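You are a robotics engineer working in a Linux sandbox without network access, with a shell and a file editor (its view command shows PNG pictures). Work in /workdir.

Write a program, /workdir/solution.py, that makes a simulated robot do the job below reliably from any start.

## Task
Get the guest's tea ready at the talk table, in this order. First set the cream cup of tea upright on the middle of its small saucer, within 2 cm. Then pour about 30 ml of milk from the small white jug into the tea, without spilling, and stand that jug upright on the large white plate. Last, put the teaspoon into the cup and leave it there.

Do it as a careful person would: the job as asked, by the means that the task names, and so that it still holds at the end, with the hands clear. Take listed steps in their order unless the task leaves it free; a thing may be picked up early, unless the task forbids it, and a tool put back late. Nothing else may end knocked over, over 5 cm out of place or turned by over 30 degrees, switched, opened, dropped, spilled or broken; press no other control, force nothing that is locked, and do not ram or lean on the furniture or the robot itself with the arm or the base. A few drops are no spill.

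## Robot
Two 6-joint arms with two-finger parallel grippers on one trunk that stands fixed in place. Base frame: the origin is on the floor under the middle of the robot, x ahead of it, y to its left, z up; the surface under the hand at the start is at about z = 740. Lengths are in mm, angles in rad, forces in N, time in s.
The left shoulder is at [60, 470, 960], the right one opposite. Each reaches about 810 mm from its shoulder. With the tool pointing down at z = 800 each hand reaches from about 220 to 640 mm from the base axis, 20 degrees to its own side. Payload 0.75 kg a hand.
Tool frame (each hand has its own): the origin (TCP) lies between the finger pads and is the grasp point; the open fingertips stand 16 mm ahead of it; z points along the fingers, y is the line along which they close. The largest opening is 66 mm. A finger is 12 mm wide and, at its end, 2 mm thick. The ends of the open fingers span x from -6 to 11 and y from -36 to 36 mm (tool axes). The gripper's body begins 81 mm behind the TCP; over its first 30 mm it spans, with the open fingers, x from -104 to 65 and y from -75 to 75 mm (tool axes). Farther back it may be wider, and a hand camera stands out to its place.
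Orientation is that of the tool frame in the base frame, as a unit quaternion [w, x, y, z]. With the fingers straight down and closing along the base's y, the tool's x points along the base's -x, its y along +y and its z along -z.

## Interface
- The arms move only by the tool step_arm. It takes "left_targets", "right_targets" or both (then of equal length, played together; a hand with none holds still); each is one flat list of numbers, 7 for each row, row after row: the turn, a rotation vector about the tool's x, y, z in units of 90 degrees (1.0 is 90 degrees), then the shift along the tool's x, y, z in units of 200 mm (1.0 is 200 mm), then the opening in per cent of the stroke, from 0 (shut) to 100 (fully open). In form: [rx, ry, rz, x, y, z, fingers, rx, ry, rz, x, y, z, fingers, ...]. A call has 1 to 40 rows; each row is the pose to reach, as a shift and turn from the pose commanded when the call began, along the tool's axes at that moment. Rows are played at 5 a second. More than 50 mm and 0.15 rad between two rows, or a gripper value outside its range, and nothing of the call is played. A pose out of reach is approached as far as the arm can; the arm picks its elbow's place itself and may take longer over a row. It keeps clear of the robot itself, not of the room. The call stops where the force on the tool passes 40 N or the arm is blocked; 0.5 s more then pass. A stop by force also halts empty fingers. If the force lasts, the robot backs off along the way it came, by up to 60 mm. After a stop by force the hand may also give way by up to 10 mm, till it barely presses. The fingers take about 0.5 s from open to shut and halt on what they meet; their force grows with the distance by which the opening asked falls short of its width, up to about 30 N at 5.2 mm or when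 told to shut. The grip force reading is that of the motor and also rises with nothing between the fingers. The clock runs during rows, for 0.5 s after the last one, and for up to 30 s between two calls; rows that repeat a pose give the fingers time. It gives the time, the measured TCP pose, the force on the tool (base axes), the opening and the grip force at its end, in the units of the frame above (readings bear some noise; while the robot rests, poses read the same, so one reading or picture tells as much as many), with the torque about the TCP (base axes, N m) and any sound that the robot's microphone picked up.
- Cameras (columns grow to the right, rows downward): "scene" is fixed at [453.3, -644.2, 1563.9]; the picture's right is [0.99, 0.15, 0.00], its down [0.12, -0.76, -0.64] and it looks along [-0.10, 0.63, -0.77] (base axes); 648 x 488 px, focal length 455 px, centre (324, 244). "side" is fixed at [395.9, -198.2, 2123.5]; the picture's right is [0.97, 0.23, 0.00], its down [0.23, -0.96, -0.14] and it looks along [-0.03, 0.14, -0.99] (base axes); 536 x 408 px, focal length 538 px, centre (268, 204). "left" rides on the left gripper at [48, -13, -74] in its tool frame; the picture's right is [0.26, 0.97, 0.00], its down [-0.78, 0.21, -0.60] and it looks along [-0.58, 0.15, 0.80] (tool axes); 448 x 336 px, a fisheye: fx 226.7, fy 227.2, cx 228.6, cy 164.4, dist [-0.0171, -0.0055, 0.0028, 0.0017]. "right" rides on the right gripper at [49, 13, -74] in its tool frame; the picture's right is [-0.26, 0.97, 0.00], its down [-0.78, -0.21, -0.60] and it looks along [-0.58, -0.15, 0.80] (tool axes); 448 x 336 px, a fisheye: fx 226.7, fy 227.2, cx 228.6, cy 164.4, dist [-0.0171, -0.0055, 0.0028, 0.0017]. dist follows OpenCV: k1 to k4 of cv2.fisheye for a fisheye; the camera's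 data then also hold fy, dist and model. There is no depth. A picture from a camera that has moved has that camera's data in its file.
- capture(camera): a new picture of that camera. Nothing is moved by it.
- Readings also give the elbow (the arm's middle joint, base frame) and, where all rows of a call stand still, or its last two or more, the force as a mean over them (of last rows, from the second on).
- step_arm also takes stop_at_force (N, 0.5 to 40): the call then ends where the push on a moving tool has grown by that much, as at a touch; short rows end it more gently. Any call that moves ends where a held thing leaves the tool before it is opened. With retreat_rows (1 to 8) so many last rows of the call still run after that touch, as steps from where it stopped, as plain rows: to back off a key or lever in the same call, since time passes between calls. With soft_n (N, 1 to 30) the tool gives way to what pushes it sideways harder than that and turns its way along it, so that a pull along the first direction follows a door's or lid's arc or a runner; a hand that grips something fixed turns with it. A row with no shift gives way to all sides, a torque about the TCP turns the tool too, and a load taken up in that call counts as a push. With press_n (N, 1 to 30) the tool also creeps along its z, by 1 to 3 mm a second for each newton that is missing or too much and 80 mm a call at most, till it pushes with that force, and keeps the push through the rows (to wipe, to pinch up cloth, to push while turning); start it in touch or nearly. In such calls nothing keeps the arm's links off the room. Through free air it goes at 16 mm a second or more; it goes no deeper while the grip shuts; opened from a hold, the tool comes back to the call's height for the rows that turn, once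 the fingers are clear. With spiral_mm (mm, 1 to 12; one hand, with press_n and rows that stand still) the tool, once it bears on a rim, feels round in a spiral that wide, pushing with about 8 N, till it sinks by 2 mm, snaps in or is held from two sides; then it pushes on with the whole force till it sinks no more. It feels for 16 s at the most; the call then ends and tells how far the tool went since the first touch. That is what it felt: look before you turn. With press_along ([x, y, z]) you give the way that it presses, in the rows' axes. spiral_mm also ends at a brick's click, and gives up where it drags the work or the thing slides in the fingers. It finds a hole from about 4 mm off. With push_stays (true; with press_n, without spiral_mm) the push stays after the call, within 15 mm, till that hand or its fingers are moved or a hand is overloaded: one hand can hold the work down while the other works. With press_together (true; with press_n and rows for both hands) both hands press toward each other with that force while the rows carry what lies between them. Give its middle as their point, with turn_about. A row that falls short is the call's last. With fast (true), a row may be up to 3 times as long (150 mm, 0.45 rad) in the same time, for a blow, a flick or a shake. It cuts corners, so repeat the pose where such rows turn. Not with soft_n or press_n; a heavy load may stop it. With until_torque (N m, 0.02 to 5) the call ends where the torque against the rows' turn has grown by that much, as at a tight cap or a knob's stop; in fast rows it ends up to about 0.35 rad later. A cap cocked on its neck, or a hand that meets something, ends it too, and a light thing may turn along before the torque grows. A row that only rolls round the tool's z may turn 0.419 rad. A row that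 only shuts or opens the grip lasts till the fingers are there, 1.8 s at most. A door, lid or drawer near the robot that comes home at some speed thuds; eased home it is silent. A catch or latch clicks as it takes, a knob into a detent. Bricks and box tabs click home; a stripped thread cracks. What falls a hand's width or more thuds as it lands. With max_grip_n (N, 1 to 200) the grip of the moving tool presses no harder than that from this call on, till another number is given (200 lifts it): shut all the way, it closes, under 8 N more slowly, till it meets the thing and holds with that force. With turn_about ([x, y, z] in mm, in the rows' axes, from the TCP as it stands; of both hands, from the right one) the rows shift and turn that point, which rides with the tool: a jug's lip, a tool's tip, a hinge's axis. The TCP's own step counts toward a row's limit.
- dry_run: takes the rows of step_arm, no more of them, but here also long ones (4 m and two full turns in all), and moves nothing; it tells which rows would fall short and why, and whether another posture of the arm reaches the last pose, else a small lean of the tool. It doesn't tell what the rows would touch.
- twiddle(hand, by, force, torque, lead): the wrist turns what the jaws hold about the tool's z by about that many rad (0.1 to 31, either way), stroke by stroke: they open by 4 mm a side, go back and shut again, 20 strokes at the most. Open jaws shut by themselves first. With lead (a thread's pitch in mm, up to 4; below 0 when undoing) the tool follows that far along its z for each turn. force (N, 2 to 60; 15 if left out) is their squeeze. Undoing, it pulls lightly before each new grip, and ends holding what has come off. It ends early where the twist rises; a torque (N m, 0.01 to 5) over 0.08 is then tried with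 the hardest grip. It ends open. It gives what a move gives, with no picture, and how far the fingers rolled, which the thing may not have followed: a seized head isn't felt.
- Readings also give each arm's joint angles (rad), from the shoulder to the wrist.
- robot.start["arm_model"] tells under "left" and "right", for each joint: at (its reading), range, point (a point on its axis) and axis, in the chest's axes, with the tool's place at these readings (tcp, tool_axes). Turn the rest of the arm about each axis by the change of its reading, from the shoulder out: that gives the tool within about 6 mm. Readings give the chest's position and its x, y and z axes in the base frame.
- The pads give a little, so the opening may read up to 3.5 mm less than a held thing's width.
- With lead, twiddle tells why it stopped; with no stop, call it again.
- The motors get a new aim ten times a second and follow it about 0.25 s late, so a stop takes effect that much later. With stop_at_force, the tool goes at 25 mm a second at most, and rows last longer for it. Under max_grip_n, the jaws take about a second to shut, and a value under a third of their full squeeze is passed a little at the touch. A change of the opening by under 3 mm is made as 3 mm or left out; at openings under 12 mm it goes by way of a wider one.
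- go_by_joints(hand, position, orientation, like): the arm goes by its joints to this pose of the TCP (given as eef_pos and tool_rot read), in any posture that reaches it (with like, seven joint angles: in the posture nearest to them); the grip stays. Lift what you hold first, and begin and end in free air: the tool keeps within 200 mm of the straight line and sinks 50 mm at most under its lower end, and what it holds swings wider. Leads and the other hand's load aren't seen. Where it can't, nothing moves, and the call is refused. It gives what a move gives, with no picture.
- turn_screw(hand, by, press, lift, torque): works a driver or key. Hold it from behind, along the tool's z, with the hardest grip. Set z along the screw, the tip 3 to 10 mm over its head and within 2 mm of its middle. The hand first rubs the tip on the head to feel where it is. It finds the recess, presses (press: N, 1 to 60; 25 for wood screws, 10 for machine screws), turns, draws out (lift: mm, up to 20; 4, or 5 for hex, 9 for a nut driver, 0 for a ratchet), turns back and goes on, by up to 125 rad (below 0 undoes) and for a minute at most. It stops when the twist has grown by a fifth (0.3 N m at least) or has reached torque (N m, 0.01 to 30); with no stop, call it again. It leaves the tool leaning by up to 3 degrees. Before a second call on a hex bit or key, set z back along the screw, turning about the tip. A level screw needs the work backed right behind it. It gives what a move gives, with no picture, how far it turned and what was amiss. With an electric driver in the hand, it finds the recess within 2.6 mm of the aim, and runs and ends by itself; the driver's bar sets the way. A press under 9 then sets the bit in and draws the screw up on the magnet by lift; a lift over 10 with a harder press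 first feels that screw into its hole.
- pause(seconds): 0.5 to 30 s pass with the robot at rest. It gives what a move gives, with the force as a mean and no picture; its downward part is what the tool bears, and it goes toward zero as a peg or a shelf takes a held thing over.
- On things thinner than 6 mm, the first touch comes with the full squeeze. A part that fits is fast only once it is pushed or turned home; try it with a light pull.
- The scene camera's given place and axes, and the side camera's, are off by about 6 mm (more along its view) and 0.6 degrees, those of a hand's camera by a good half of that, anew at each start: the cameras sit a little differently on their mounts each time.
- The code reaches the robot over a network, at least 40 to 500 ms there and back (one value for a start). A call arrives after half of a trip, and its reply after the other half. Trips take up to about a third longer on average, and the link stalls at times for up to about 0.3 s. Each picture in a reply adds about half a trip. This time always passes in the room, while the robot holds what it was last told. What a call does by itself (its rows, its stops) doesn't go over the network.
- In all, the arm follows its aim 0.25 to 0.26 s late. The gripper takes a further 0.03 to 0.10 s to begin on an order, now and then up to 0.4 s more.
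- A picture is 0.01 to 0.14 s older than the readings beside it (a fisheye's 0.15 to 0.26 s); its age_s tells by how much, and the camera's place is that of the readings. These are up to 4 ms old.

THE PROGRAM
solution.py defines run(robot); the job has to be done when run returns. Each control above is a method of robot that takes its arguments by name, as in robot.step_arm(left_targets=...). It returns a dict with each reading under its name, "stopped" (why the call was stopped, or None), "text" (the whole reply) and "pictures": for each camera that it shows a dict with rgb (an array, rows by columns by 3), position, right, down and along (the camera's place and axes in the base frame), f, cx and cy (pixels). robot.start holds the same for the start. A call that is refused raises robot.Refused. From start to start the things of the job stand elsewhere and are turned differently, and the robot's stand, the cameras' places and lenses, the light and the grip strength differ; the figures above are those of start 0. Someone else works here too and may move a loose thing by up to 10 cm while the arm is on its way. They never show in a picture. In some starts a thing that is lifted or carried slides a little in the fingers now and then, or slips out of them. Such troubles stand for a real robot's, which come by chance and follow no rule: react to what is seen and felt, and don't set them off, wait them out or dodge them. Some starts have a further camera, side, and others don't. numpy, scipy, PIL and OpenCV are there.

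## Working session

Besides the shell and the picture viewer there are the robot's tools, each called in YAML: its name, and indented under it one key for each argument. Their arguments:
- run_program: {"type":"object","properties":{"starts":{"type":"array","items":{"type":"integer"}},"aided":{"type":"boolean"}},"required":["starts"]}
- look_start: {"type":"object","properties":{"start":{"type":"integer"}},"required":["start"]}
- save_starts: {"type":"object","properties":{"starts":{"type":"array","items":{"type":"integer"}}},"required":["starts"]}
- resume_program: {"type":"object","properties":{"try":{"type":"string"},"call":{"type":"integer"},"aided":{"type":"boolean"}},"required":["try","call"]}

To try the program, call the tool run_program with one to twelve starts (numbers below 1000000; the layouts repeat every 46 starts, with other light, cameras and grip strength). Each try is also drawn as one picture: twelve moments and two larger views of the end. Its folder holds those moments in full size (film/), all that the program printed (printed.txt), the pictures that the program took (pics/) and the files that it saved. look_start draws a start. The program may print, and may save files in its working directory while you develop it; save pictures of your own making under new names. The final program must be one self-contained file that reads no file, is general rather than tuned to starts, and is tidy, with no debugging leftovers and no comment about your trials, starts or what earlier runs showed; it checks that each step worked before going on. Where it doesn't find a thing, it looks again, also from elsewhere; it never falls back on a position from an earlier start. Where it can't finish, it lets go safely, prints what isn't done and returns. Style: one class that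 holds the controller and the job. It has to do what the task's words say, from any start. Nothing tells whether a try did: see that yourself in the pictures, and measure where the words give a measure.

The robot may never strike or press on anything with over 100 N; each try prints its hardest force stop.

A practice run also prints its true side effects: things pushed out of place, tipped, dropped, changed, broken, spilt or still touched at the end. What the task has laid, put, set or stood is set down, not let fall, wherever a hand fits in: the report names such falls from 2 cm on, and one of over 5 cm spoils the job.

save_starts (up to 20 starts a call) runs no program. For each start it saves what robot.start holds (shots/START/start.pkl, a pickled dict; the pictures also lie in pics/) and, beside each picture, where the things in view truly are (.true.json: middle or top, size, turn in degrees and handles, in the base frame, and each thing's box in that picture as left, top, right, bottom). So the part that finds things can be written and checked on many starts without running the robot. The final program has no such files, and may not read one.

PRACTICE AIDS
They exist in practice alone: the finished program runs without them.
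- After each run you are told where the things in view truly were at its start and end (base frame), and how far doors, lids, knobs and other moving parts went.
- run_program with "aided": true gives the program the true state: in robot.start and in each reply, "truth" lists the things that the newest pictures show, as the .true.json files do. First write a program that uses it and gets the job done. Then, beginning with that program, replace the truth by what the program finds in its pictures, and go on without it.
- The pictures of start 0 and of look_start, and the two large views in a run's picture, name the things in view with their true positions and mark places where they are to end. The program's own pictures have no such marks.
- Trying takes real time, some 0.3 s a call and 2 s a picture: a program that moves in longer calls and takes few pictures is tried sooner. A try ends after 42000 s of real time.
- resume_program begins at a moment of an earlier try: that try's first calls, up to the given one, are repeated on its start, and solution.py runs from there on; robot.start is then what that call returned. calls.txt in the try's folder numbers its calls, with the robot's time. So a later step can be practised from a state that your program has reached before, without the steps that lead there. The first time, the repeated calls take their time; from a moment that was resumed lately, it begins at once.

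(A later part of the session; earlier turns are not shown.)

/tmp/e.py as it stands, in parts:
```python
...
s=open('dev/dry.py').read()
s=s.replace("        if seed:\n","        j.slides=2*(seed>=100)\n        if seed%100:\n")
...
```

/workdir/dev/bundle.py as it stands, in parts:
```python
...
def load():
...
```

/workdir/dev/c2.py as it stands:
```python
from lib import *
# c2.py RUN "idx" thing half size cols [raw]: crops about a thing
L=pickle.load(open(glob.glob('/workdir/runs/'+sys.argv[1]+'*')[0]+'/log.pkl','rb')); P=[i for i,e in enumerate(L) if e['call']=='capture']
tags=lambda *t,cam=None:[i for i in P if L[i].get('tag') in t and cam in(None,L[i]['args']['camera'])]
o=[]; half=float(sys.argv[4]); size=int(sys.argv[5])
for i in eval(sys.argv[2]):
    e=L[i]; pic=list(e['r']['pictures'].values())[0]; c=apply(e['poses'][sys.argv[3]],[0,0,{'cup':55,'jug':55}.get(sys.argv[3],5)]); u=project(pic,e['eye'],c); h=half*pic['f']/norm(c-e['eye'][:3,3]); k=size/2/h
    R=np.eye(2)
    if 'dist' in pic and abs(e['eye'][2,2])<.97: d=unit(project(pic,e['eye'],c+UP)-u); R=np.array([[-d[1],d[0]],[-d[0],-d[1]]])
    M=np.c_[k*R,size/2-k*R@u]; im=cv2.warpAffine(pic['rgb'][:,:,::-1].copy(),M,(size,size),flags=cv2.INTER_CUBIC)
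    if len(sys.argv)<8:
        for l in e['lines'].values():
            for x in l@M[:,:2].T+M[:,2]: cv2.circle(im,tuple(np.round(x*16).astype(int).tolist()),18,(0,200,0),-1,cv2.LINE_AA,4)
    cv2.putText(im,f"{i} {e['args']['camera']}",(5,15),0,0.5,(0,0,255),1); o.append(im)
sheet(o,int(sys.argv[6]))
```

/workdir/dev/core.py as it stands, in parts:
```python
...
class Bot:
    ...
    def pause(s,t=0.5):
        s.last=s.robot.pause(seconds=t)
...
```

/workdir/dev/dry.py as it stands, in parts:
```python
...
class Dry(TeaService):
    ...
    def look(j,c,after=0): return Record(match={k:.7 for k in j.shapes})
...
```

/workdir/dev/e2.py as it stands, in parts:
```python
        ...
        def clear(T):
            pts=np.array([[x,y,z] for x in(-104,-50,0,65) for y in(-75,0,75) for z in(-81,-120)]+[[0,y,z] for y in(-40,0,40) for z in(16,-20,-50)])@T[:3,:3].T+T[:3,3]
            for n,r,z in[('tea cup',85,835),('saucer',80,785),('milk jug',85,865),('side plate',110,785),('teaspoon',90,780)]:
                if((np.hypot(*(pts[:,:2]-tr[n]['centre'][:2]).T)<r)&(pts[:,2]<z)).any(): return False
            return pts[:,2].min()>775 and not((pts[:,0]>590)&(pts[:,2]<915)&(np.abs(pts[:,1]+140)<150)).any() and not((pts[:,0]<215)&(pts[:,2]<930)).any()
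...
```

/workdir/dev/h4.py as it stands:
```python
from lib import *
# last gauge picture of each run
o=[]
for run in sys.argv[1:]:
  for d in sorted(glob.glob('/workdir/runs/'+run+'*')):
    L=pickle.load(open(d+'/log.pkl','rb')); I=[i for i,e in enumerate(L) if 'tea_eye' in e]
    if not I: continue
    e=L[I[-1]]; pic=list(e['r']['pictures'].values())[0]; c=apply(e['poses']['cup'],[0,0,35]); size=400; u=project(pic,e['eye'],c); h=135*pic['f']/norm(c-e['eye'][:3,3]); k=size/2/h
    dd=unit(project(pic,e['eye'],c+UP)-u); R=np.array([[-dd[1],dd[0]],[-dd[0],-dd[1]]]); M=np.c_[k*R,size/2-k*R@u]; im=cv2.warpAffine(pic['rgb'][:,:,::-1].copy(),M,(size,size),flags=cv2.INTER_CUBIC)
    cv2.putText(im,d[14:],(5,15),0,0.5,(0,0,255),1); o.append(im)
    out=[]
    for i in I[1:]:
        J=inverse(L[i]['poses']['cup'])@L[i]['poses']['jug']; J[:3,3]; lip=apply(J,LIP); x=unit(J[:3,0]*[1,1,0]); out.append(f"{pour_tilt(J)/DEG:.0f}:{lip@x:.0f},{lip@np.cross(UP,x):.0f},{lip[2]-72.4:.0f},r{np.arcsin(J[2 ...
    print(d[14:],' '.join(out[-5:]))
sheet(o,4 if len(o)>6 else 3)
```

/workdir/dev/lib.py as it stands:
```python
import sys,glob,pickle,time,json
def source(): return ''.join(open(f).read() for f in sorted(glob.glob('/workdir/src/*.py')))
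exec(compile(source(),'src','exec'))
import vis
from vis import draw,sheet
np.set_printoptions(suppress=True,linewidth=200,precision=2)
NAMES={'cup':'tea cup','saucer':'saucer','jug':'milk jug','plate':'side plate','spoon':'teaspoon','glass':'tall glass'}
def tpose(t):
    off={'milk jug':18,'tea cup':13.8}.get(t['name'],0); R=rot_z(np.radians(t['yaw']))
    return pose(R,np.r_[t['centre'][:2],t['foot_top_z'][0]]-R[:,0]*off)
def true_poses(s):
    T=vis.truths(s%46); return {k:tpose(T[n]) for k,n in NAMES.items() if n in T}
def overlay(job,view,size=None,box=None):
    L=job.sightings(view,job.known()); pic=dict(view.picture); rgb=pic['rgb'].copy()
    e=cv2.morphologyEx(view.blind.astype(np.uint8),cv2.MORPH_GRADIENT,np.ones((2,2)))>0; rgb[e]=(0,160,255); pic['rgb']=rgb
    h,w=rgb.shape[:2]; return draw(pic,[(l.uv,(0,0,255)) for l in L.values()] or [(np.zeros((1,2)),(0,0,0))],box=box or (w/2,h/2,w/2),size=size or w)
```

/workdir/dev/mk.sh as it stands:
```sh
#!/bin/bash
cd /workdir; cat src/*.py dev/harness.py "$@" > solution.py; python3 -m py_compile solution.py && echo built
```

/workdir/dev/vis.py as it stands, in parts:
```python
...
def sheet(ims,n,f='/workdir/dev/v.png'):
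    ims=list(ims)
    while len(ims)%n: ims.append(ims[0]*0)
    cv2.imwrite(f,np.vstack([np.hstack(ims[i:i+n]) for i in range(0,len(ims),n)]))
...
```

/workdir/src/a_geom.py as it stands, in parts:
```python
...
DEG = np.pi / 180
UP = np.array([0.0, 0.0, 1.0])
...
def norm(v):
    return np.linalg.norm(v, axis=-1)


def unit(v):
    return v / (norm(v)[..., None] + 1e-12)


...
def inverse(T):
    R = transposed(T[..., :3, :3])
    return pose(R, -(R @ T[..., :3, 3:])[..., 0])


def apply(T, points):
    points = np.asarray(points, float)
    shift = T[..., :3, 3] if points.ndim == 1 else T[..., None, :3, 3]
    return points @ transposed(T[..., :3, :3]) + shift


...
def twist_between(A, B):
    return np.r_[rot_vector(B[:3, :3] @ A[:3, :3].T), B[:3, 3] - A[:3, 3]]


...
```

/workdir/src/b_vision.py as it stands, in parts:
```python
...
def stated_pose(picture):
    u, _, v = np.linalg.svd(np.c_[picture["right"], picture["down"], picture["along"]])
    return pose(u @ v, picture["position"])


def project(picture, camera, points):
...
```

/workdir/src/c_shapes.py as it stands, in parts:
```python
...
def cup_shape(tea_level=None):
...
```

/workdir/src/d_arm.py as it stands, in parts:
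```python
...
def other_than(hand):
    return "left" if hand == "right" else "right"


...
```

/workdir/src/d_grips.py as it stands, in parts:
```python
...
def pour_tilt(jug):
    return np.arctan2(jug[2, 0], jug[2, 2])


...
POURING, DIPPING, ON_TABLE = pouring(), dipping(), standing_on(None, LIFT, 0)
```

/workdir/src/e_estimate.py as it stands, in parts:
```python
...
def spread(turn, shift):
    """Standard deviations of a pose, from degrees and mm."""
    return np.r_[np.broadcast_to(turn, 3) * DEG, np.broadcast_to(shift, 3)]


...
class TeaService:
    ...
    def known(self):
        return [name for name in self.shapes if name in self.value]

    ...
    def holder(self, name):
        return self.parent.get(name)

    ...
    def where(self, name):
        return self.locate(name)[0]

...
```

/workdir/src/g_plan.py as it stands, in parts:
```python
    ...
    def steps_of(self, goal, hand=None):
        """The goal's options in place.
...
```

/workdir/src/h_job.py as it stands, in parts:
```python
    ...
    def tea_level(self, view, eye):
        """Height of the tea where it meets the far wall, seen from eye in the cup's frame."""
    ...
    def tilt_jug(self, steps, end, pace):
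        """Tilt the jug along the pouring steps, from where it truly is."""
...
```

View /workdir/dev/v.png

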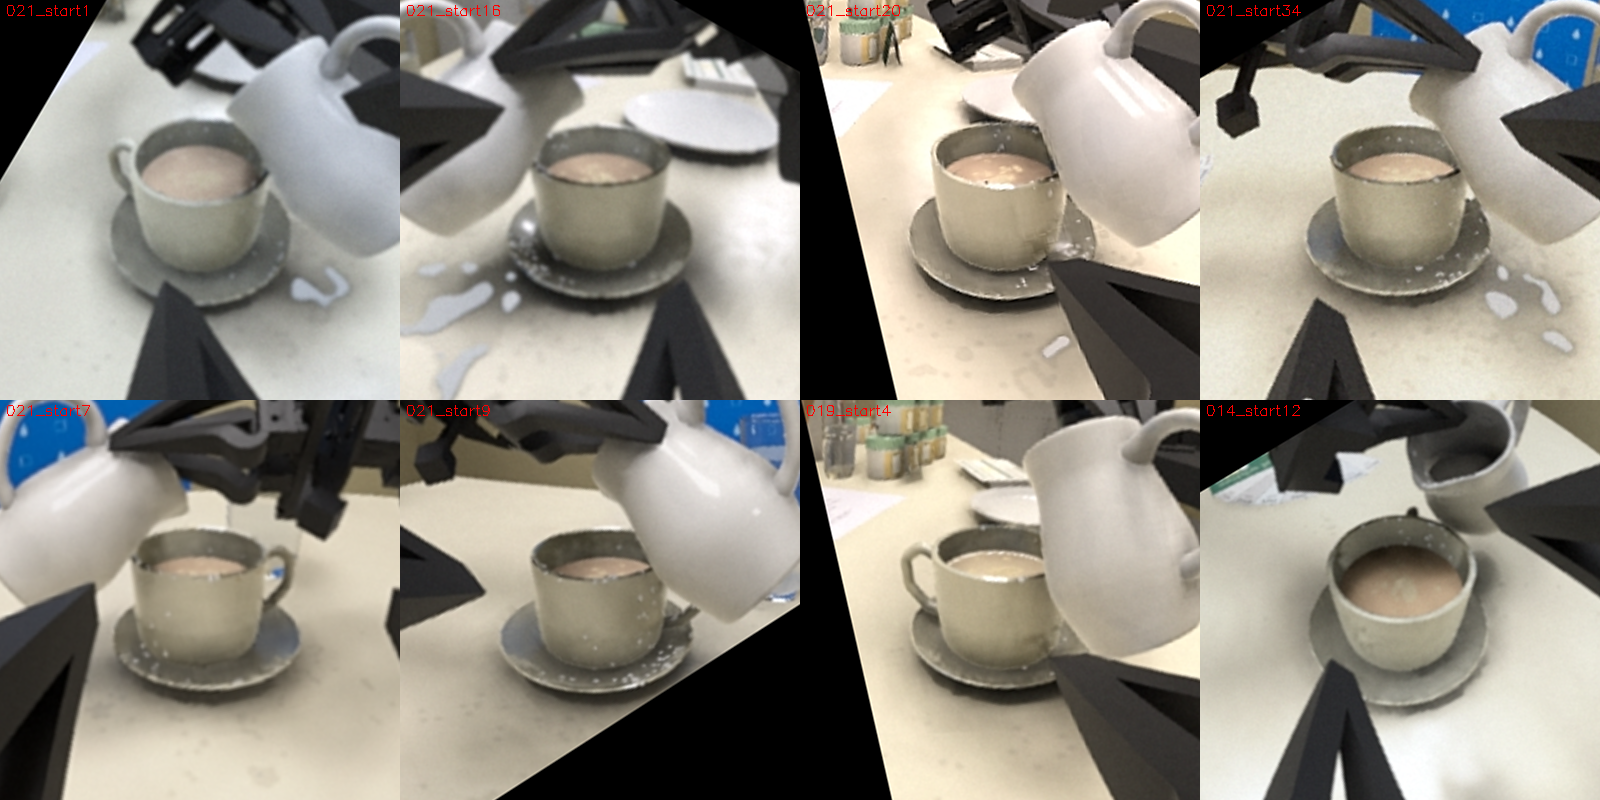

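```bash
cd /workdir; export OMP_NUM_THREADS=1
cat > dev/x9.py <<'E'

RESUME='021_start16',137
def setup(j):
    j.focus='jug'; hand=j.holder('jug'); w=other_than(hand); S=j.steps_of(POURING,hand); J=j.where('jug')
    k=int(round(pour_tilt(J)/(5*DEG))); steps=min(S,key=lambda s: norm(twist_between(s[k],J)*spread(1/DEG**2,1)))
    e=j.old[121]; first=list(e['r']['pictures'].values())[0]; seen_from=inverse(e['poses']['cup'])@e['eye']; j.shapes['cup']=cup_shape(); j.tea_before=44.35
    def measure(after=1.5):
        j.views.clear(); v=j.look(w,after); j.tea_level(v,seen_from@inverse(stated_pose(first))@stated_pose(v.picture))
    def snap(n=1):
        for _ in range(n):
            p=j.robot.capture(camera=w)['pictures'][w]; j.robot.log[-1].update(eye=j.where(w+' camera'),poses={k:j.where(k) for k in j.known()},lines={})
    return steps,measure,snap
E
cat > /tmp/x.py <<'E'
def experiment(j):
    steps,measure,snap=setup(j)
    j.tilt_jug(steps,48*DEG,14); snap()
    for aim in (51,53,55.5):
        j.tilt_jug(steps,aim*DEG,14); snap(2); j.robot.pause(seconds=1); snap(1); j.robot.pause(seconds=1); snap(1)
    j.tilt_jug(steps,48*DEG,14); snap(2); measure()
E
dev/mk.sh dev/x9.py /tmp/x.py; python dev/c2.py 020_start4 "P[7:8]+P[15:16]+P[-1:]" cup 135 400 3 raw
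```

```text
built
```

View /workdir/dev/v.png

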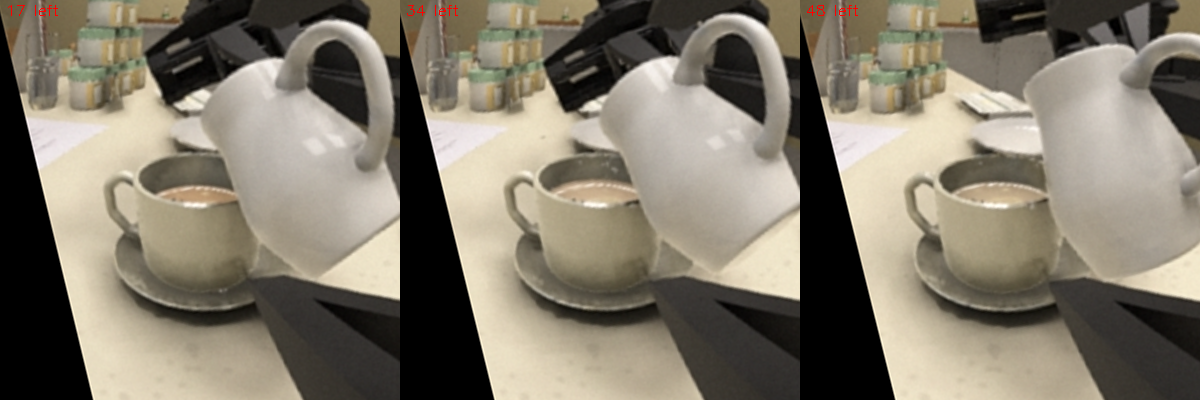

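resume_program:
  try: "021_start16"
  call: 137
  aided: true

```text
start 16: the program ran to its end; ended at 425 s after 28 calls; force stops 0; side effects: milk jug tipped; milk jug is still touched; something was spilt; picture: runs/022_start16/film.png
truly, at the start (base frame, mm): tea cup middle [423.0, 106.0, 777.0], turned -90.0 degrees; saucer middle [451.0, -73.0, 751.0], turned 31.0 degrees; milk jug middle [595.0, -113.0, 790.0], turned 91.0 degrees; side plate middle [367.0, -323.0, 750.0], turned 115.0 degrees; teaspoon middle [301.0, 39.0, 747.0], turned -114.0 degrees; dove colour leaf middle [486.0, 288.0, 742.0], turned to 0.0 degrees (shut 0.0, open 360.0); paper colour leaf middle [474.0, 301.0, 743.0], turned to 0.0 degrees (shut 0.0, open 360.0); mist colour leaf middle [500.0, 278.0, 742.0], turned to 0.0 degrees (shut 0.0, open 360.0); mixed whites fan deck cover middle [357.0, 365.0, 747.0], turned to 0.0 degrees (shut 0.0, open 360.0); cool whites fan deck cover middle [467.0, 318.0, 743.0], turned to 0.0 degrees (shut 0.0, open 360.0); salt colour leaf middle [357.0, 365.0, 747.0], turned to 0.0 degrees (shut 0.0, open 360.0); snow colour leaf middle [357.0, 365.0, 746.0], turned to 0.0 degrees (shut 0.0, open 360.0); chalk colour leaf middle [357.0, 365.0, 744.0], turned to 0.0 degrees (shut 0.0, open 360.0); salt colour leaf middle [516.0, 273.0, 742.0], turned to 0.0 degrees (shut 0.0, open 360.0); cool whites fan deck middle [467.0, 318.0, 743.0], turned -165.0 degrees; almond colour leaf middle [357.0, 365.0, 743.0], turned to 0.0 degrees (shut 0.0, open 360.0)
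truly, at the end (base frame, mm): tea cup middle [455.0, -87.0, 782.0], turned -76.0 degrees; saucer middle [451.0, -73.0, 751.0], turned 31.0 degrees; milk jug middle [517.0, -13.0, 866.0], turned 44.0 degrees; side plate middle [367.0, -323.0, 750.0], turned 115.0 degrees; teaspoon middle [301.0, 39.0, 747.0], turned -114.0 degrees; mist colour leaf middle [500.0, 278.0, 742.0], turned to 0.0 degrees (shut 0.0, open 360.0); salt colour leaf middle [516.0, 273.0, 742.0], turned to 0.0 degrees (shut 0.0, open 360.0); dove colour leaf middle [486.0, 288.0, 742.0], turned to 0.0 degrees (shut 0.0, open 360.0); cloud colour leaf middle [533.0, 272.0, 741.0], turned to 0.0 degrees (shut 0.0, open 360.0); paper colour leaf middle [474.0, 301.0, 743.0], turned to 0.0 degrees (shut 0.0, open 360.0); frost colour leaf middle [550.0, 277.0, 741.0], turned to -0.0 degrees (shut 0.0, open 360.0); cool whites fan deck cover middle [467.0, 318.0, 743.0], turned to 0.0 degrees (shut 0.0, open 360.0); snow colour leaf middle [565.0, 285.0, 741.0], turned to -0.0 degrees (shut 0.0, open 360.0); tall glass middle [696.0, -186.0, 815.0], turned -90.0 degrees; salt colour leaf middle [357.0, 365.0, 747.0], turned to 0.0 degrees (shut 0.0, open 360.0); mixed whites fan deck cover middle [357.0, 365.0, 747.0], turned to 0.0 degrees (shut 0.0, open 360.0)
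truly, parts that move: dove colour leaf turns from 0 (shut) to 360 (open) degrees: 0 at the start, 0 to 0 on the way, 0 at the end; paper colour leaf turns from 0 (shut) to 360 (open) degrees: 0 at the start, 0 to 0 on the way, 0 at the end; mist colour leaf turns from 0 (shut) to 360 (open) degrees: 0 at the start, 0 to 0 on the way, 0 at the end; mixed whites fan deck cover turns from 0 (shut) to 360 (open) degrees: 0 at the start, 0 to 0 on the way, 0 at the end; cool whites fan deck cover turns from 0 (shut) to 360 (open) degrees: 0 at the start, 0 to 0 on the way, 0 at the end; salt colour leaf turns from 0 (shut) to 360 (open) degrees: 0 at the start, 0 to 0 on the way, 0 at the end; snow colour leaf turns from 0 (shut) to 360 (open) degrees: 0 at the start, 0 to 0 on the way, -0 at the end; chalk colour leaf turns from 0 (shut) to 360 (open) degrees: 0 at the start, 0 to 0 on the way, 0 at the end
poured 0.0 real 937s cpu 3s
```

```bash
cd /workdir; export OMP_NUM_THREADS=1; grep TEA runs/022_start16/trace.txt | cut -c1-70; cat runs/022_start16/calls.txt | tail -29 | tr '\n' ';' | sed 's/ s / /g'; python dev/c2.py 022_start16 "P" cup 118 380 4 raw
```

```text
28 TEA 48.16 ml17.9 tilt48.5 far244 el25 t424.4
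137 390.6 capture;138 396.1 step_arm;139 396.4 capture;140 399.0 step_arm;141 399.2 capture;142 399.5 capture;143 401.3 pause;144 401.5 capture;145 403.3 pause;146 403.6 capture;147 406.0 step_arm;148 406.2 capture;149 406.5 capture;150 408.3 pause;151 408.5 capture;152 410.4 pause;153 410.6 capture;154 412.8 step_arm;155 413.0 capture;156 413.3 capture;157 415.2 pause;158 415.4 capture;159 417.3 pause;160 417.5 capture;161 421.5 step_arm;162 421.7 capture;163 422.0 capture;164 424.4 pause;165 424.6 capture;
```

View /workdir/dev/v.png

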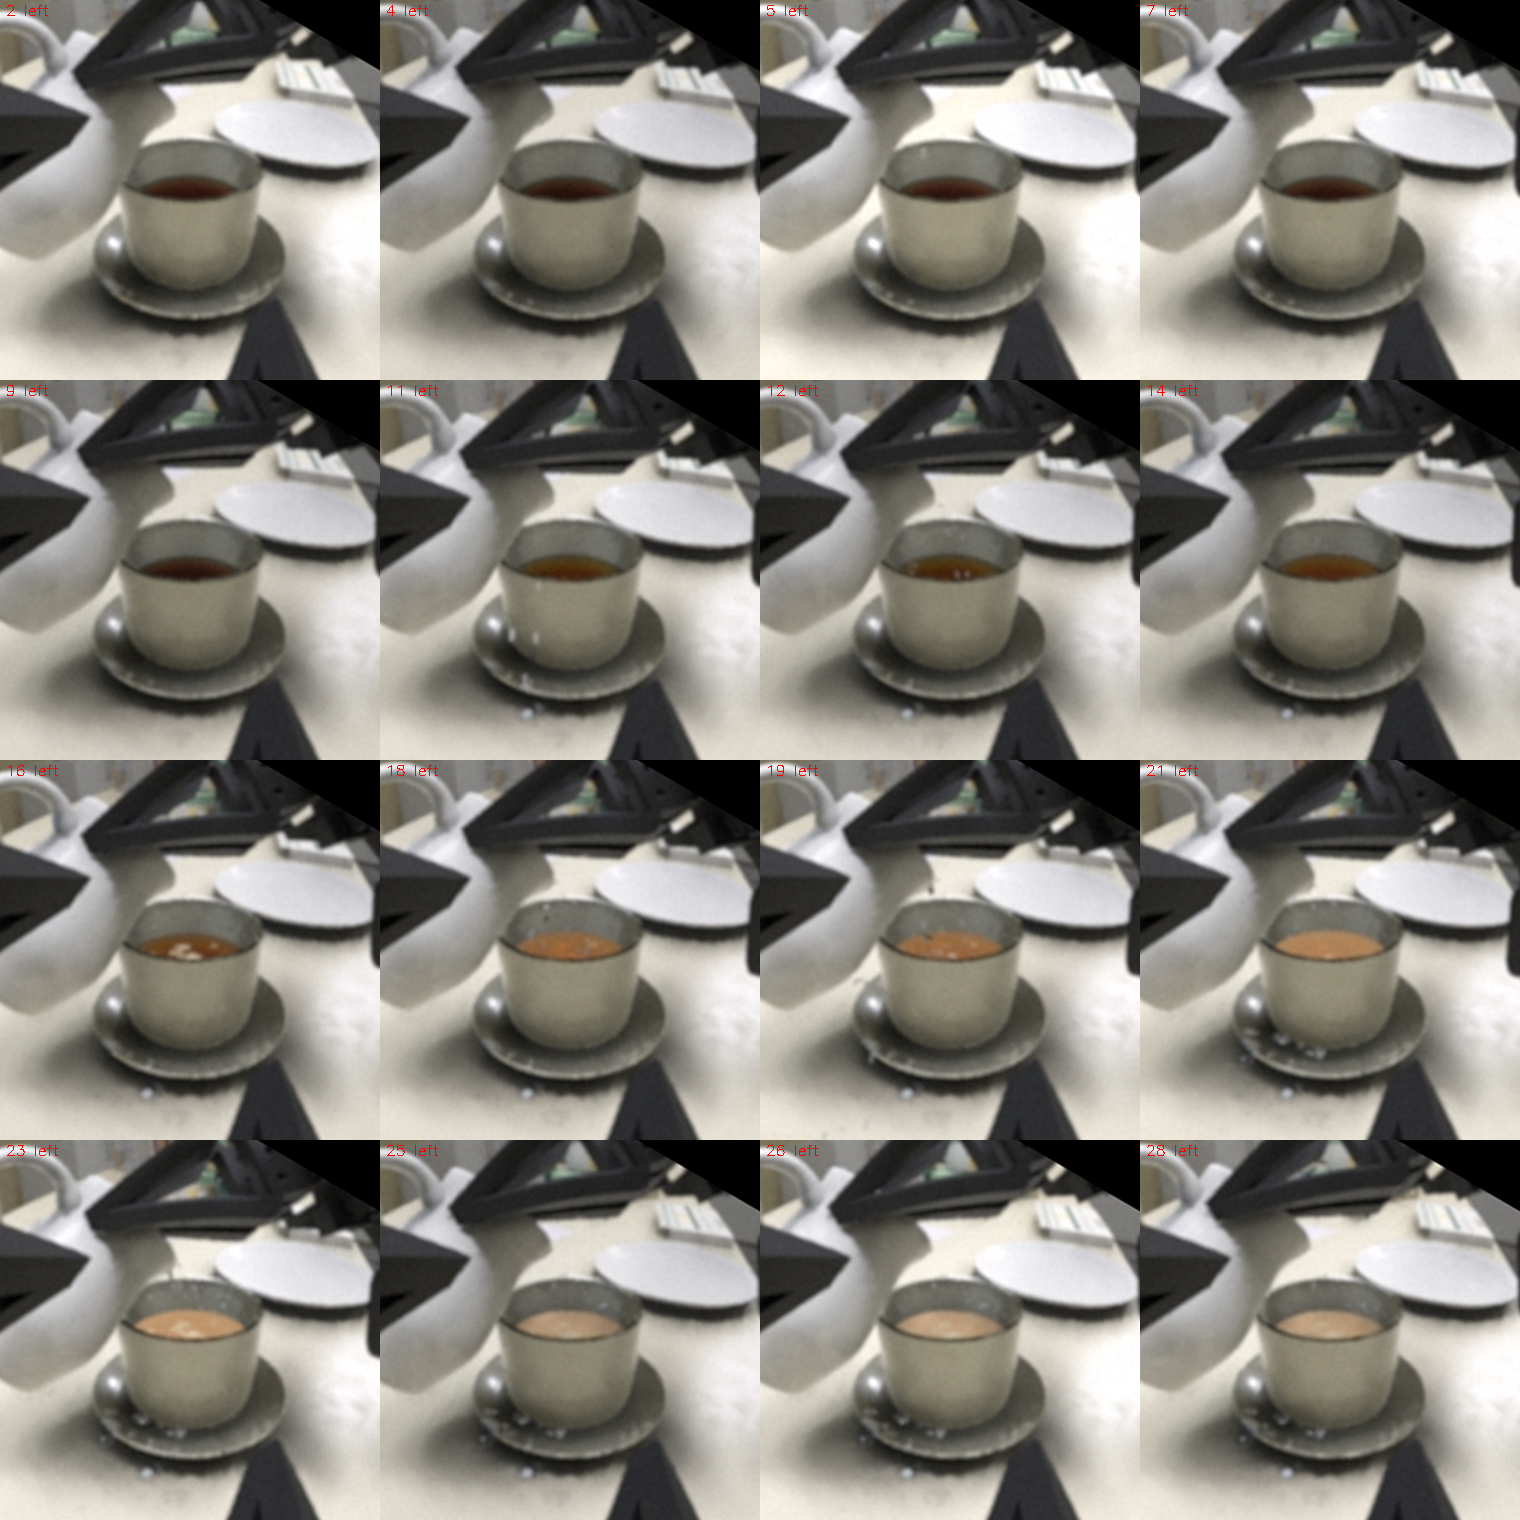

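```bash
cd /workdir; export OMP_NUM_THREADS=1; cat > /tmp/x.py <<'E'
def experiment(j):
    steps,measure,snap=setup(j)
    j.tilt_jug(steps,50.6*DEG,7); j.robot.pause(seconds=2); snap(); j.tilt_jug(steps,43.6*DEG,7); snap()
    j.tilt_jug(steps,55.4*DEG,7); snap(5); j.tilt_jug(steps,48.4*DEG,7); snap(); j.tilt_jug(steps,36*DEG,14); measure()
E
dev/mk.sh dev/x9.py /tmp/x.py
```

```text
built
```

resume_program:
  try: "021_start16"
  call: 137
  aided: true

```text
start 16: the program ran to its end; ended at 439 s after 18 calls; force stops 0; side effects: milk jug is still touched; picture: runs/023_start16/film.png
truly, at the start (base frame, mm): tea cup middle [423.0, 106.0, 777.0], turned -90.0 degrees; saucer middle [451.0, -73.0, 751.0], turned 31.0 degrees; milk jug middle [595.0, -113.0, 790.0], turned 91.0 degrees; side plate middle [367.0, -323.0, 750.0], turned 115.0 degrees; teaspoon middle [301.0, 39.0, 747.0], turned -114.0 degrees; dove colour leaf middle [486.0, 288.0, 742.0], turned to 0.0 degrees (shut 0.0, open 360.0); paper colour leaf middle [474.0, 301.0, 743.0], turned to 0.0 degrees (shut 0.0, open 360.0); mist colour leaf middle [500.0, 278.0, 742.0], turned to 0.0 degrees (shut 0.0, open 360.0); mixed whites fan deck cover middle [357.0, 365.0, 747.0], turned to 0.0 degrees (shut 0.0, open 360.0); cool whites fan deck cover middle [467.0, 318.0, 743.0], turned to 0.0 degrees (shut 0.0, open 360.0); salt colour leaf middle [357.0, 365.0, 747.0], turned to 0.0 degrees (shut 0.0, open 360.0); snow colour leaf middle [357.0, 365.0, 746.0], turned to 0.0 degrees (shut 0.0, open 360.0); chalk colour leaf middle [357.0, 365.0, 744.0], turned to 0.0 degrees (shut 0.0, open 360.0); salt colour leaf middle [516.0, 273.0, 742.0], turned to 0.0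 degrees (shut 0.0, open 360.0); cool whites fan deck middle [467.0, 318.0, 743.0], turned -165.0 degrees; almond colour leaf middle [357.0, 365.0, 743.0], turned to 0.0 degrees (shut 0.0, open 360.0)
truly, at the end (base frame, mm): tea cup middle [455.0, -87.0, 782.0], turned -76.0 degrees; saucer middle [451.0, -73.0, 751.0], turned 31.0 degrees; milk jug middle [522.0, -9.0, 857.0], turned 45.0 degrees; side plate middle [367.0, -323.0, 750.0], turned 115.0 degrees; teaspoon middle [301.0, 39.0, 747.0], turned -114.0 degrees; mist colour leaf middle [500.0, 278.0, 742.0], turned to 0.0 degrees (shut 0.0, open 360.0); salt colour leaf middle [516.0, 273.0, 742.0], turned to 0.0 degrees (shut 0.0, open 360.0); dove colour leaf middle [486.0, 288.0, 742.0], turned to 0.0 degrees (shut 0.0, open 360.0); cloud colour leaf middle [533.0, 272.0, 741.0], turned to 0.0 degrees (shut 0.0, open 360.0); paper colour leaf middle [474.0, 301.0, 743.0], turned to 0.0 degrees (shut 0.0, open 360.0); frost colour leaf middle [550.0, 277.0, 741.0], turned to -0.0 degrees (shut 0.0, open 360.0); cool whites fan deck cover middle [467.0, 318.0, 743.0], turned to 0.0 degrees (shut 0.0, open 360.0); snow colour leaf middle [565.0, 285.0, 741.0], turned to -0.0 degrees (shut 0.0, open 360.0); tall glass middle [696.0, -186.0, 815.0], turned -90.0 degrees; salt colour leaf middle [357.0, 365.0, 747.0], turned to 0.0 degrees (shut 0.0, open 360.0); mixed whites fan deck cover middle [357.0, 365.0, 747.0], turned to 0.0 degrees (shut 0.0, open 360.0)
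truly, parts that move: dove colour leaf turns from 0 (shut) to 360 (open) degrees: 0 at the start, 0 to 0 on the way, 0 at the end; paper colour leaf turns from 0 (shut) to 360 (open) degrees: 0 at the start, 0 to 0 on the way, 0 at the end; mist colour leaf turns from 0 (shut) to 360 (open) degrees: 0 at the start, 0 to 0 on the way, 0 at the end; mixed whites fan deck cover turns from 0 (shut) to 360 (open) degrees: 0 at the start, 0 to 0 on the way, 0 at the end; cool whites fan deck cover turns from 0 (shut) to 360 (open) degrees: 0 at the start, 0 to 0 on the way, 0 at the end; salt colour leaf turns from 0 (shut) to 360 (open) degrees: 0 at the start, 0 to 0 on the way, 0 at the end; snow colour leaf turns from 0 (shut) to 360 (open) degrees: 0 at the start, 0 to 0 on the way, -0 at the end; chalk colour leaf turns from 0 (shut) to 360 (open) degrees: 0 at the start, 0 to 0 on the way, 0 at the end
poured 0.0 real 1566s cpu 2s
```

```bash
cd /workdir; export OMP_NUM_THREADS=1; grep TEA runs/023_start16/trace.txt | cut -c1-70; cat runs/023_start16/calls.txt | tail -n +138 | tr '\n' ';' | sed 's/ s / /g'; python dev/c2.py 023_start16 "P[1:]" cup 125 380 4 raw
```

```text
18 TEA 47.54 ml15.0 tilt36.2 far244 el24 t438.9
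138 396.6 step_arm;139 402.6 step_arm;140 405.3 pause;141 405.5 capture;142 412.2 step_arm;143 412.4 capture;144 417.6 step_arm;145 422.7 step_arm;146 422.9 capture;147 423.3 capture;148 423.6 capture;149 423.9 capture;150 424.2 capture;151 429.7 step_arm;152 429.9 capture;153 436.7 step_arm;154 438.9 pause;155 439.1 capture;
```

View /workdir/dev/v.png

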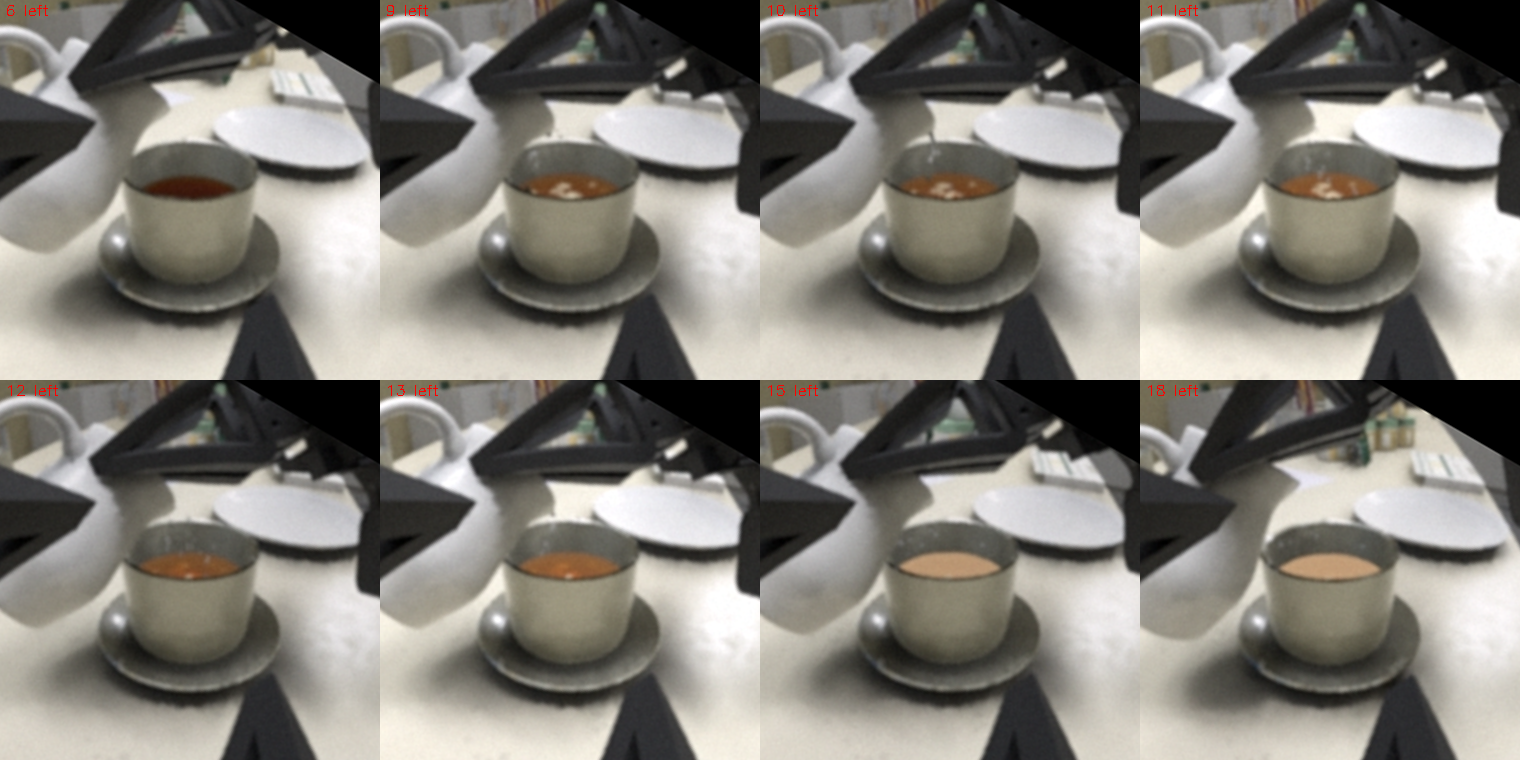

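```bash
cd /workdir/dev; export OMP_NUM_THREADS=1; cat > h5.py <<'E'
from lib import *
for run,a,b in (('021_start16',137,168),('023_start16',1,18),('022_start16',1,28)):
    L=pickle.load(open(f'/workdir/runs/{run}/log.pkl','rb')); print(run)
    for i in range(a,b):
        e=L[i]; r=e['r']
        if e['call']!='step_arm': continue
        t=[t for t in r['truth'] if t['name']=='milk jug']; t=t and t[0]
        print(i,r['time_s'],len(e['args']['right_targets'])//7,np.delete(r['right_joint angles'],2),t and (t['centre'],t['tilt'],t['yaw'],t['foot_top_z']))
print(t)
E
python h5.py
```

```text
021_start16
138 397.0 27 [ 0.97  0.63  1.61 -1.75  0.53 -0.59] ([517.0, -13.0, 860.0], 44, 45.0, [782.0, 937.0])
139 403.1 27 [ 0.98  0.64  1.69 -2.05  0.62 -0.26] ([515.0, -15.0, 860.0], 51, 46.0, [783.0, 938.0])
141 412.4 29 [ 0.97  0.63  1.61 -1.72  0.52 -0.63] ([517.0, -14.0, 857.0], 43, 46.0, [780.0, 935.0])
146 422.8 22 [ 0.98  0.63  1.67 -1.96  0.58 -0.37] ([516.0, -14.0, 861.0], 48, 46.0, [784.0, 939.0])
147 428.0 22 [ 0.98  0.65  1.73 -2.2   0.7  -0.09] ([515.0, -15.0, 863.0], 55, 46.0, [786.0, 940.0])
149 436.4 25 [ 0.98  0.63  1.67 -1.94  0.58 -0.38] ([516.0, -15.0, 860.0], 48, 45.0, [782.0, 938.0])
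154 448.4 29 [ 0.98  0.66  1.74 -2.25  0.74 -0.02] ([513.0, -15.0, 864.0], 57, 46.0, [788.0, 941.0])
156 456.0 21 [ 0.98  0.63  1.69 -2.05  0.61 -0.26] ([515.0, -14.0, 862.0], 51, 46.0, [784.0, 940.0])
161 466.6 23 [ 0.98  0.67  1.76 -2.29  0.78  0.03] ([512.0, -14.0, 866.0], 59, 46.0, [790.0, 942.0])
163 474.2 21 [ 0.98  0.64  1.7  -2.1   0.63 -0.2 ] ([514.0, -13.0, 864.0], 52, 45.0, [787.0, 941.0])
023_start16
1 396.6 26 [ 0.97  0.62  1.61 -1.73  0.52 -0.61] ([517.0, -11.0, 863.0], 44, 45.0, [786.0, 940.0])
2 402.6 26 [ 0.98  0.63  1.69 -2.05  0.62 -0.26] ([515.0, -15.0, 864.0], 51, 45.0, [786.0, 941.0])
5 412.2 29 [ 0.97  0.62  1.61 -1.71  0.52 -0.63] ([517.0, -12.0, 862.0], 44, 44.0, [785.0, 938.0])
7 417.6 22 [ 0.98  0.62  1.67 -1.96  0.58 -0.35] ([515.0, -13.0, 864.0], 49, 44.0, [787.0, 941.0])
8 422.7 22 [ 0.98  0.65  1.73 -2.19  0.7  -0.1 ] ([516.0, -18.0, 862.0], 55, 46.0, [785.0, 940.0])
14 429.7 23 [ 0.97  0.63  1.67 -1.97  0.58 -0.36] ([516.0, -16.0, 858.0], 48, 46.0, [781.0, 936.0])
16 436.7 30 [ 0.96  0.64  1.48 -1.27  0.51 -1.11] ([522.0, -9.0, 857.0], 36, 45.0, [781.0, 933.0])
022_start16
1 396.1 23 [ 0.98  0.62  1.66 -1.93  0.57 -0.38] ([514.0, -11.0, 862.0], 48, 45.0, [785.0, 939.0])
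3 399.0 9 [ 0.98  0.63  1.69 -2.05  0.62 -0.26] ([515.0, -15.0, 865.0], 51, 46.0, [787.0, 942.0])
10 406.0 8 [ 0.98  0.64  1.71 -2.13  0.65 -0.17] ([515.0, -15.0, 863.0], 53, 45.0, [785.0, 940.0])
17 412.8 7 [ 0.98  0.65  1.73 -2.2   0.71 -0.08] ([516.0, -18.0, 864.0], 56, 45.0, [787.0, 941.0])
24 421.5 16 [ 0.97  0.62  1.66 -1.93  0.56 -0.39] ([516.0, -14.0, 863.0], 48, 44.0, [786.0, 940.0])
{'name': 'milk jug', 'centre': [516.0, -14.0, 863.0], 'size': [115.0, 75.0, 100.0], 'yaw': 44.0, 'tilt': 48, 'foot_top_z': [786.0, 940.0], 'handles': [[534.0, 5.0, 912.0]]}
```

```bash
cd /workdir/dev; export OMP_NUM_THREADS=1; grep PICK ../runs/021*/trace.txt ../runs/019_start4/trace.txt ../runs/014_start12/trace.txt | grep jug | cut -c9-100; cat > h6.py <<'E'
from lib import *
L=pickle.load(open('/workdir/runs/021_start16/log.pkl','rb')); o=[]
for i in (143,151,158):
    im=list(L[i]['r']['pictures'].values())[0]['rgb'][:,:,::-1]; o.append(cv2.resize(im[0:336,56:392].copy(),(520,520),interpolation=cv2.INTER_CUBIC))
for i in (145,153,167):
    e=L[i]; pic=list(e['r']['pictures'].values())[0]; c=apply(e['poses']['jug'],[-30,0,50]); size=520; u=project(pic,e['eye'],c); h=65*pic['f']/norm(c-e['eye'][:3,3]); k=size/2/h
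    dd=unit(project(pic,e['eye'],c+UP)-u); R=np.array([[-dd[1],dd[0]],[-dd[0],-dd[1]]]); M=np.c_[k*R,size/2-k*R@u]; im=cv2.warpAffine(pic['rgb'][:,:,::-1].copy(),M,(size,size),flags=cv2.INTER_CUBIC)
    o.append(np.clip((im.astype(float)-80)*2.2,0,255).astype(np.uint8))
sheet(o,3)
E
python h6.py
```

```text
021_start1/trace.txt:52 PICK jug right sector28 az-50 pitch55 xz-0.6 risk12
021_start16/trace.txt:50 PICK jug right sector39 az-40 pitch60 xz0.5 risk16
021_start20/trace.txt:51 PICK jug right sector39 az-40 pitch60 xz-0.5 risk8
021_start34/trace.txt:54 PICK jug right sector28 az-50 pitch55 xz-0.6 risk27
021_start34/trace.txt:111 PICK jug left sector-39 az40 pitch60 xz-0.5 risk7
021_start34/trace.txt:233 PICK jug right sector-98 az180 pitch70 xz0.3 risk0
021_start7/trace.txt:127 PICK jug right sector121 az-160 pitch60 xz-0.5 risk42
021_start7/trace.txt:177 PICK jug right sector27 az-50 pitch50 xz-0.6 risk40
021_start9/trace.txt:51 PICK jug right sector88 az170 pitch70 xz-0.3 risk7
021_start9/trace.txt:90 PICK jug left sector-39 az40 pitch60 xz-0.5 risk6
021_start9/trace.txt:198 PICK jug right sector88 az170 pitch70 xz-0.3 risk0
019_start4/trace.txt:106 PICK jug right sector117 az-160 pitch70 xz0.3 risk10
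019_start4/trace.txt:151 PICK jug right sector39 az-40 pitch60 xz-0.5 risk14
014_start12/trace.txt:56 PICK jug right sector79 az-0 pitch60 xz-0.5 risk0
014_start12/trace.txt:105 PICK jug left sector37 az-40 pitch50 xz-0.6 risk75
```

View /workdir/dev/v.png

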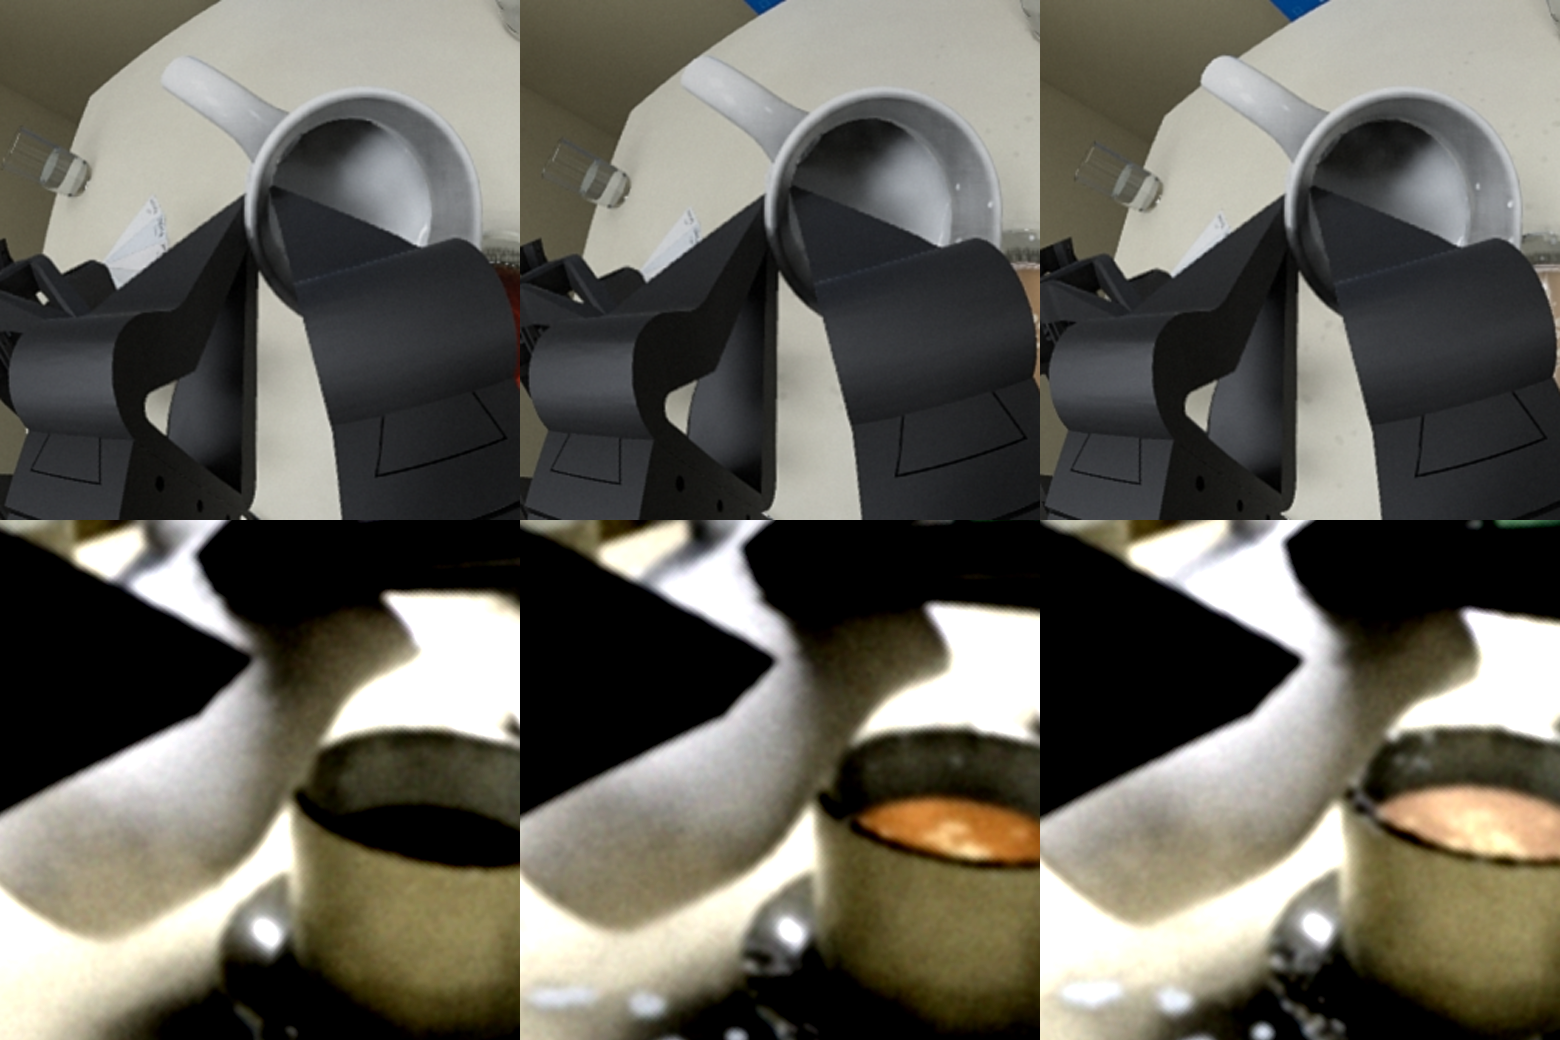

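```bash
cd /workdir/dev; export OMP_NUM_THREADS=1; cat > h7.py <<'E'
from lib import *
# h7.py n RUN..: last n gauge pictures of each run
o=[]; n=int(sys.argv[1])
for run in sys.argv[2:]:
  for d in sorted(glob.glob('/workdir/runs/'+run+'*')):
    L=pickle.load(open(d+'/log.pkl','rb')); I=[i for i,e in enumerate(L) if 'tea_eye' in e]
    for i in I[-n:]:
        e=L[i]; pic=list(e['r']['pictures'].values())[0]; J=e['poses']['jug']; c=apply(e['poses']['cup'],[0,0,25])+25*unit(J[:3,0]*[1,1,0]); size=300; u=project(pic,e['eye'],c); h=115*pic['f']/norm(c-e['eye'][:3,3]); k=size/2/h
        dd=unit(project(pic,e['eye'],c+UP)-u); R=np.array([[-dd[1],dd[0]],[-dd[0],-dd[1]]]); M=np.c_[k*R,size/2-k*R@u]; im=cv2.warpAffine(pic['rgb'][:,:,::-1].copy(),M,(size,size),flags=cv2.INTER_CUBIC)
        cv2.putText(im,f"{d[14:]} {i} t{pour_tilt(J)/DEG:.0f}",(5,15),0,0.5,(0,0,255),1); o.append(im)
sheet(o,n if n>2 else 6)
E
python h7.py 5 021_start1/ 021_start20 021_start34 021_start9 2>&1 | tail -3; ls ../runs/011_start0/film ../runs/013_start3/film | head -40
```

```text
    L=pickle.load(open(d+'/log.pkl','rb')); I=[i for i,e in enumerate(L) if 'tea_eye' in e]
                  ~~~~^^^^^^^^^^^^^^^^^^^
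NotADirectoryError: [Errno 20] Not a directory: '/workdir/runs/021_start1/calls.txt/log.pkl'
../runs/011_start0/film:
00_0s.png
01_19s.png
02_33s.png
03_52s.png
04_68s.png
05_88s.png
06_100s.png
07_121s.png
08_139s.png
09_161s.png
10_184s.png
11_217s.png

../runs/013_start3/film:
00_0s.png
01_33s.png
02_58s.png
03_89s.png
04_109s.png
05_126s.png
06_150s.png
07_188s.png
08_236s.png
09_294s.png
10_346s.png
11_432s.png
```

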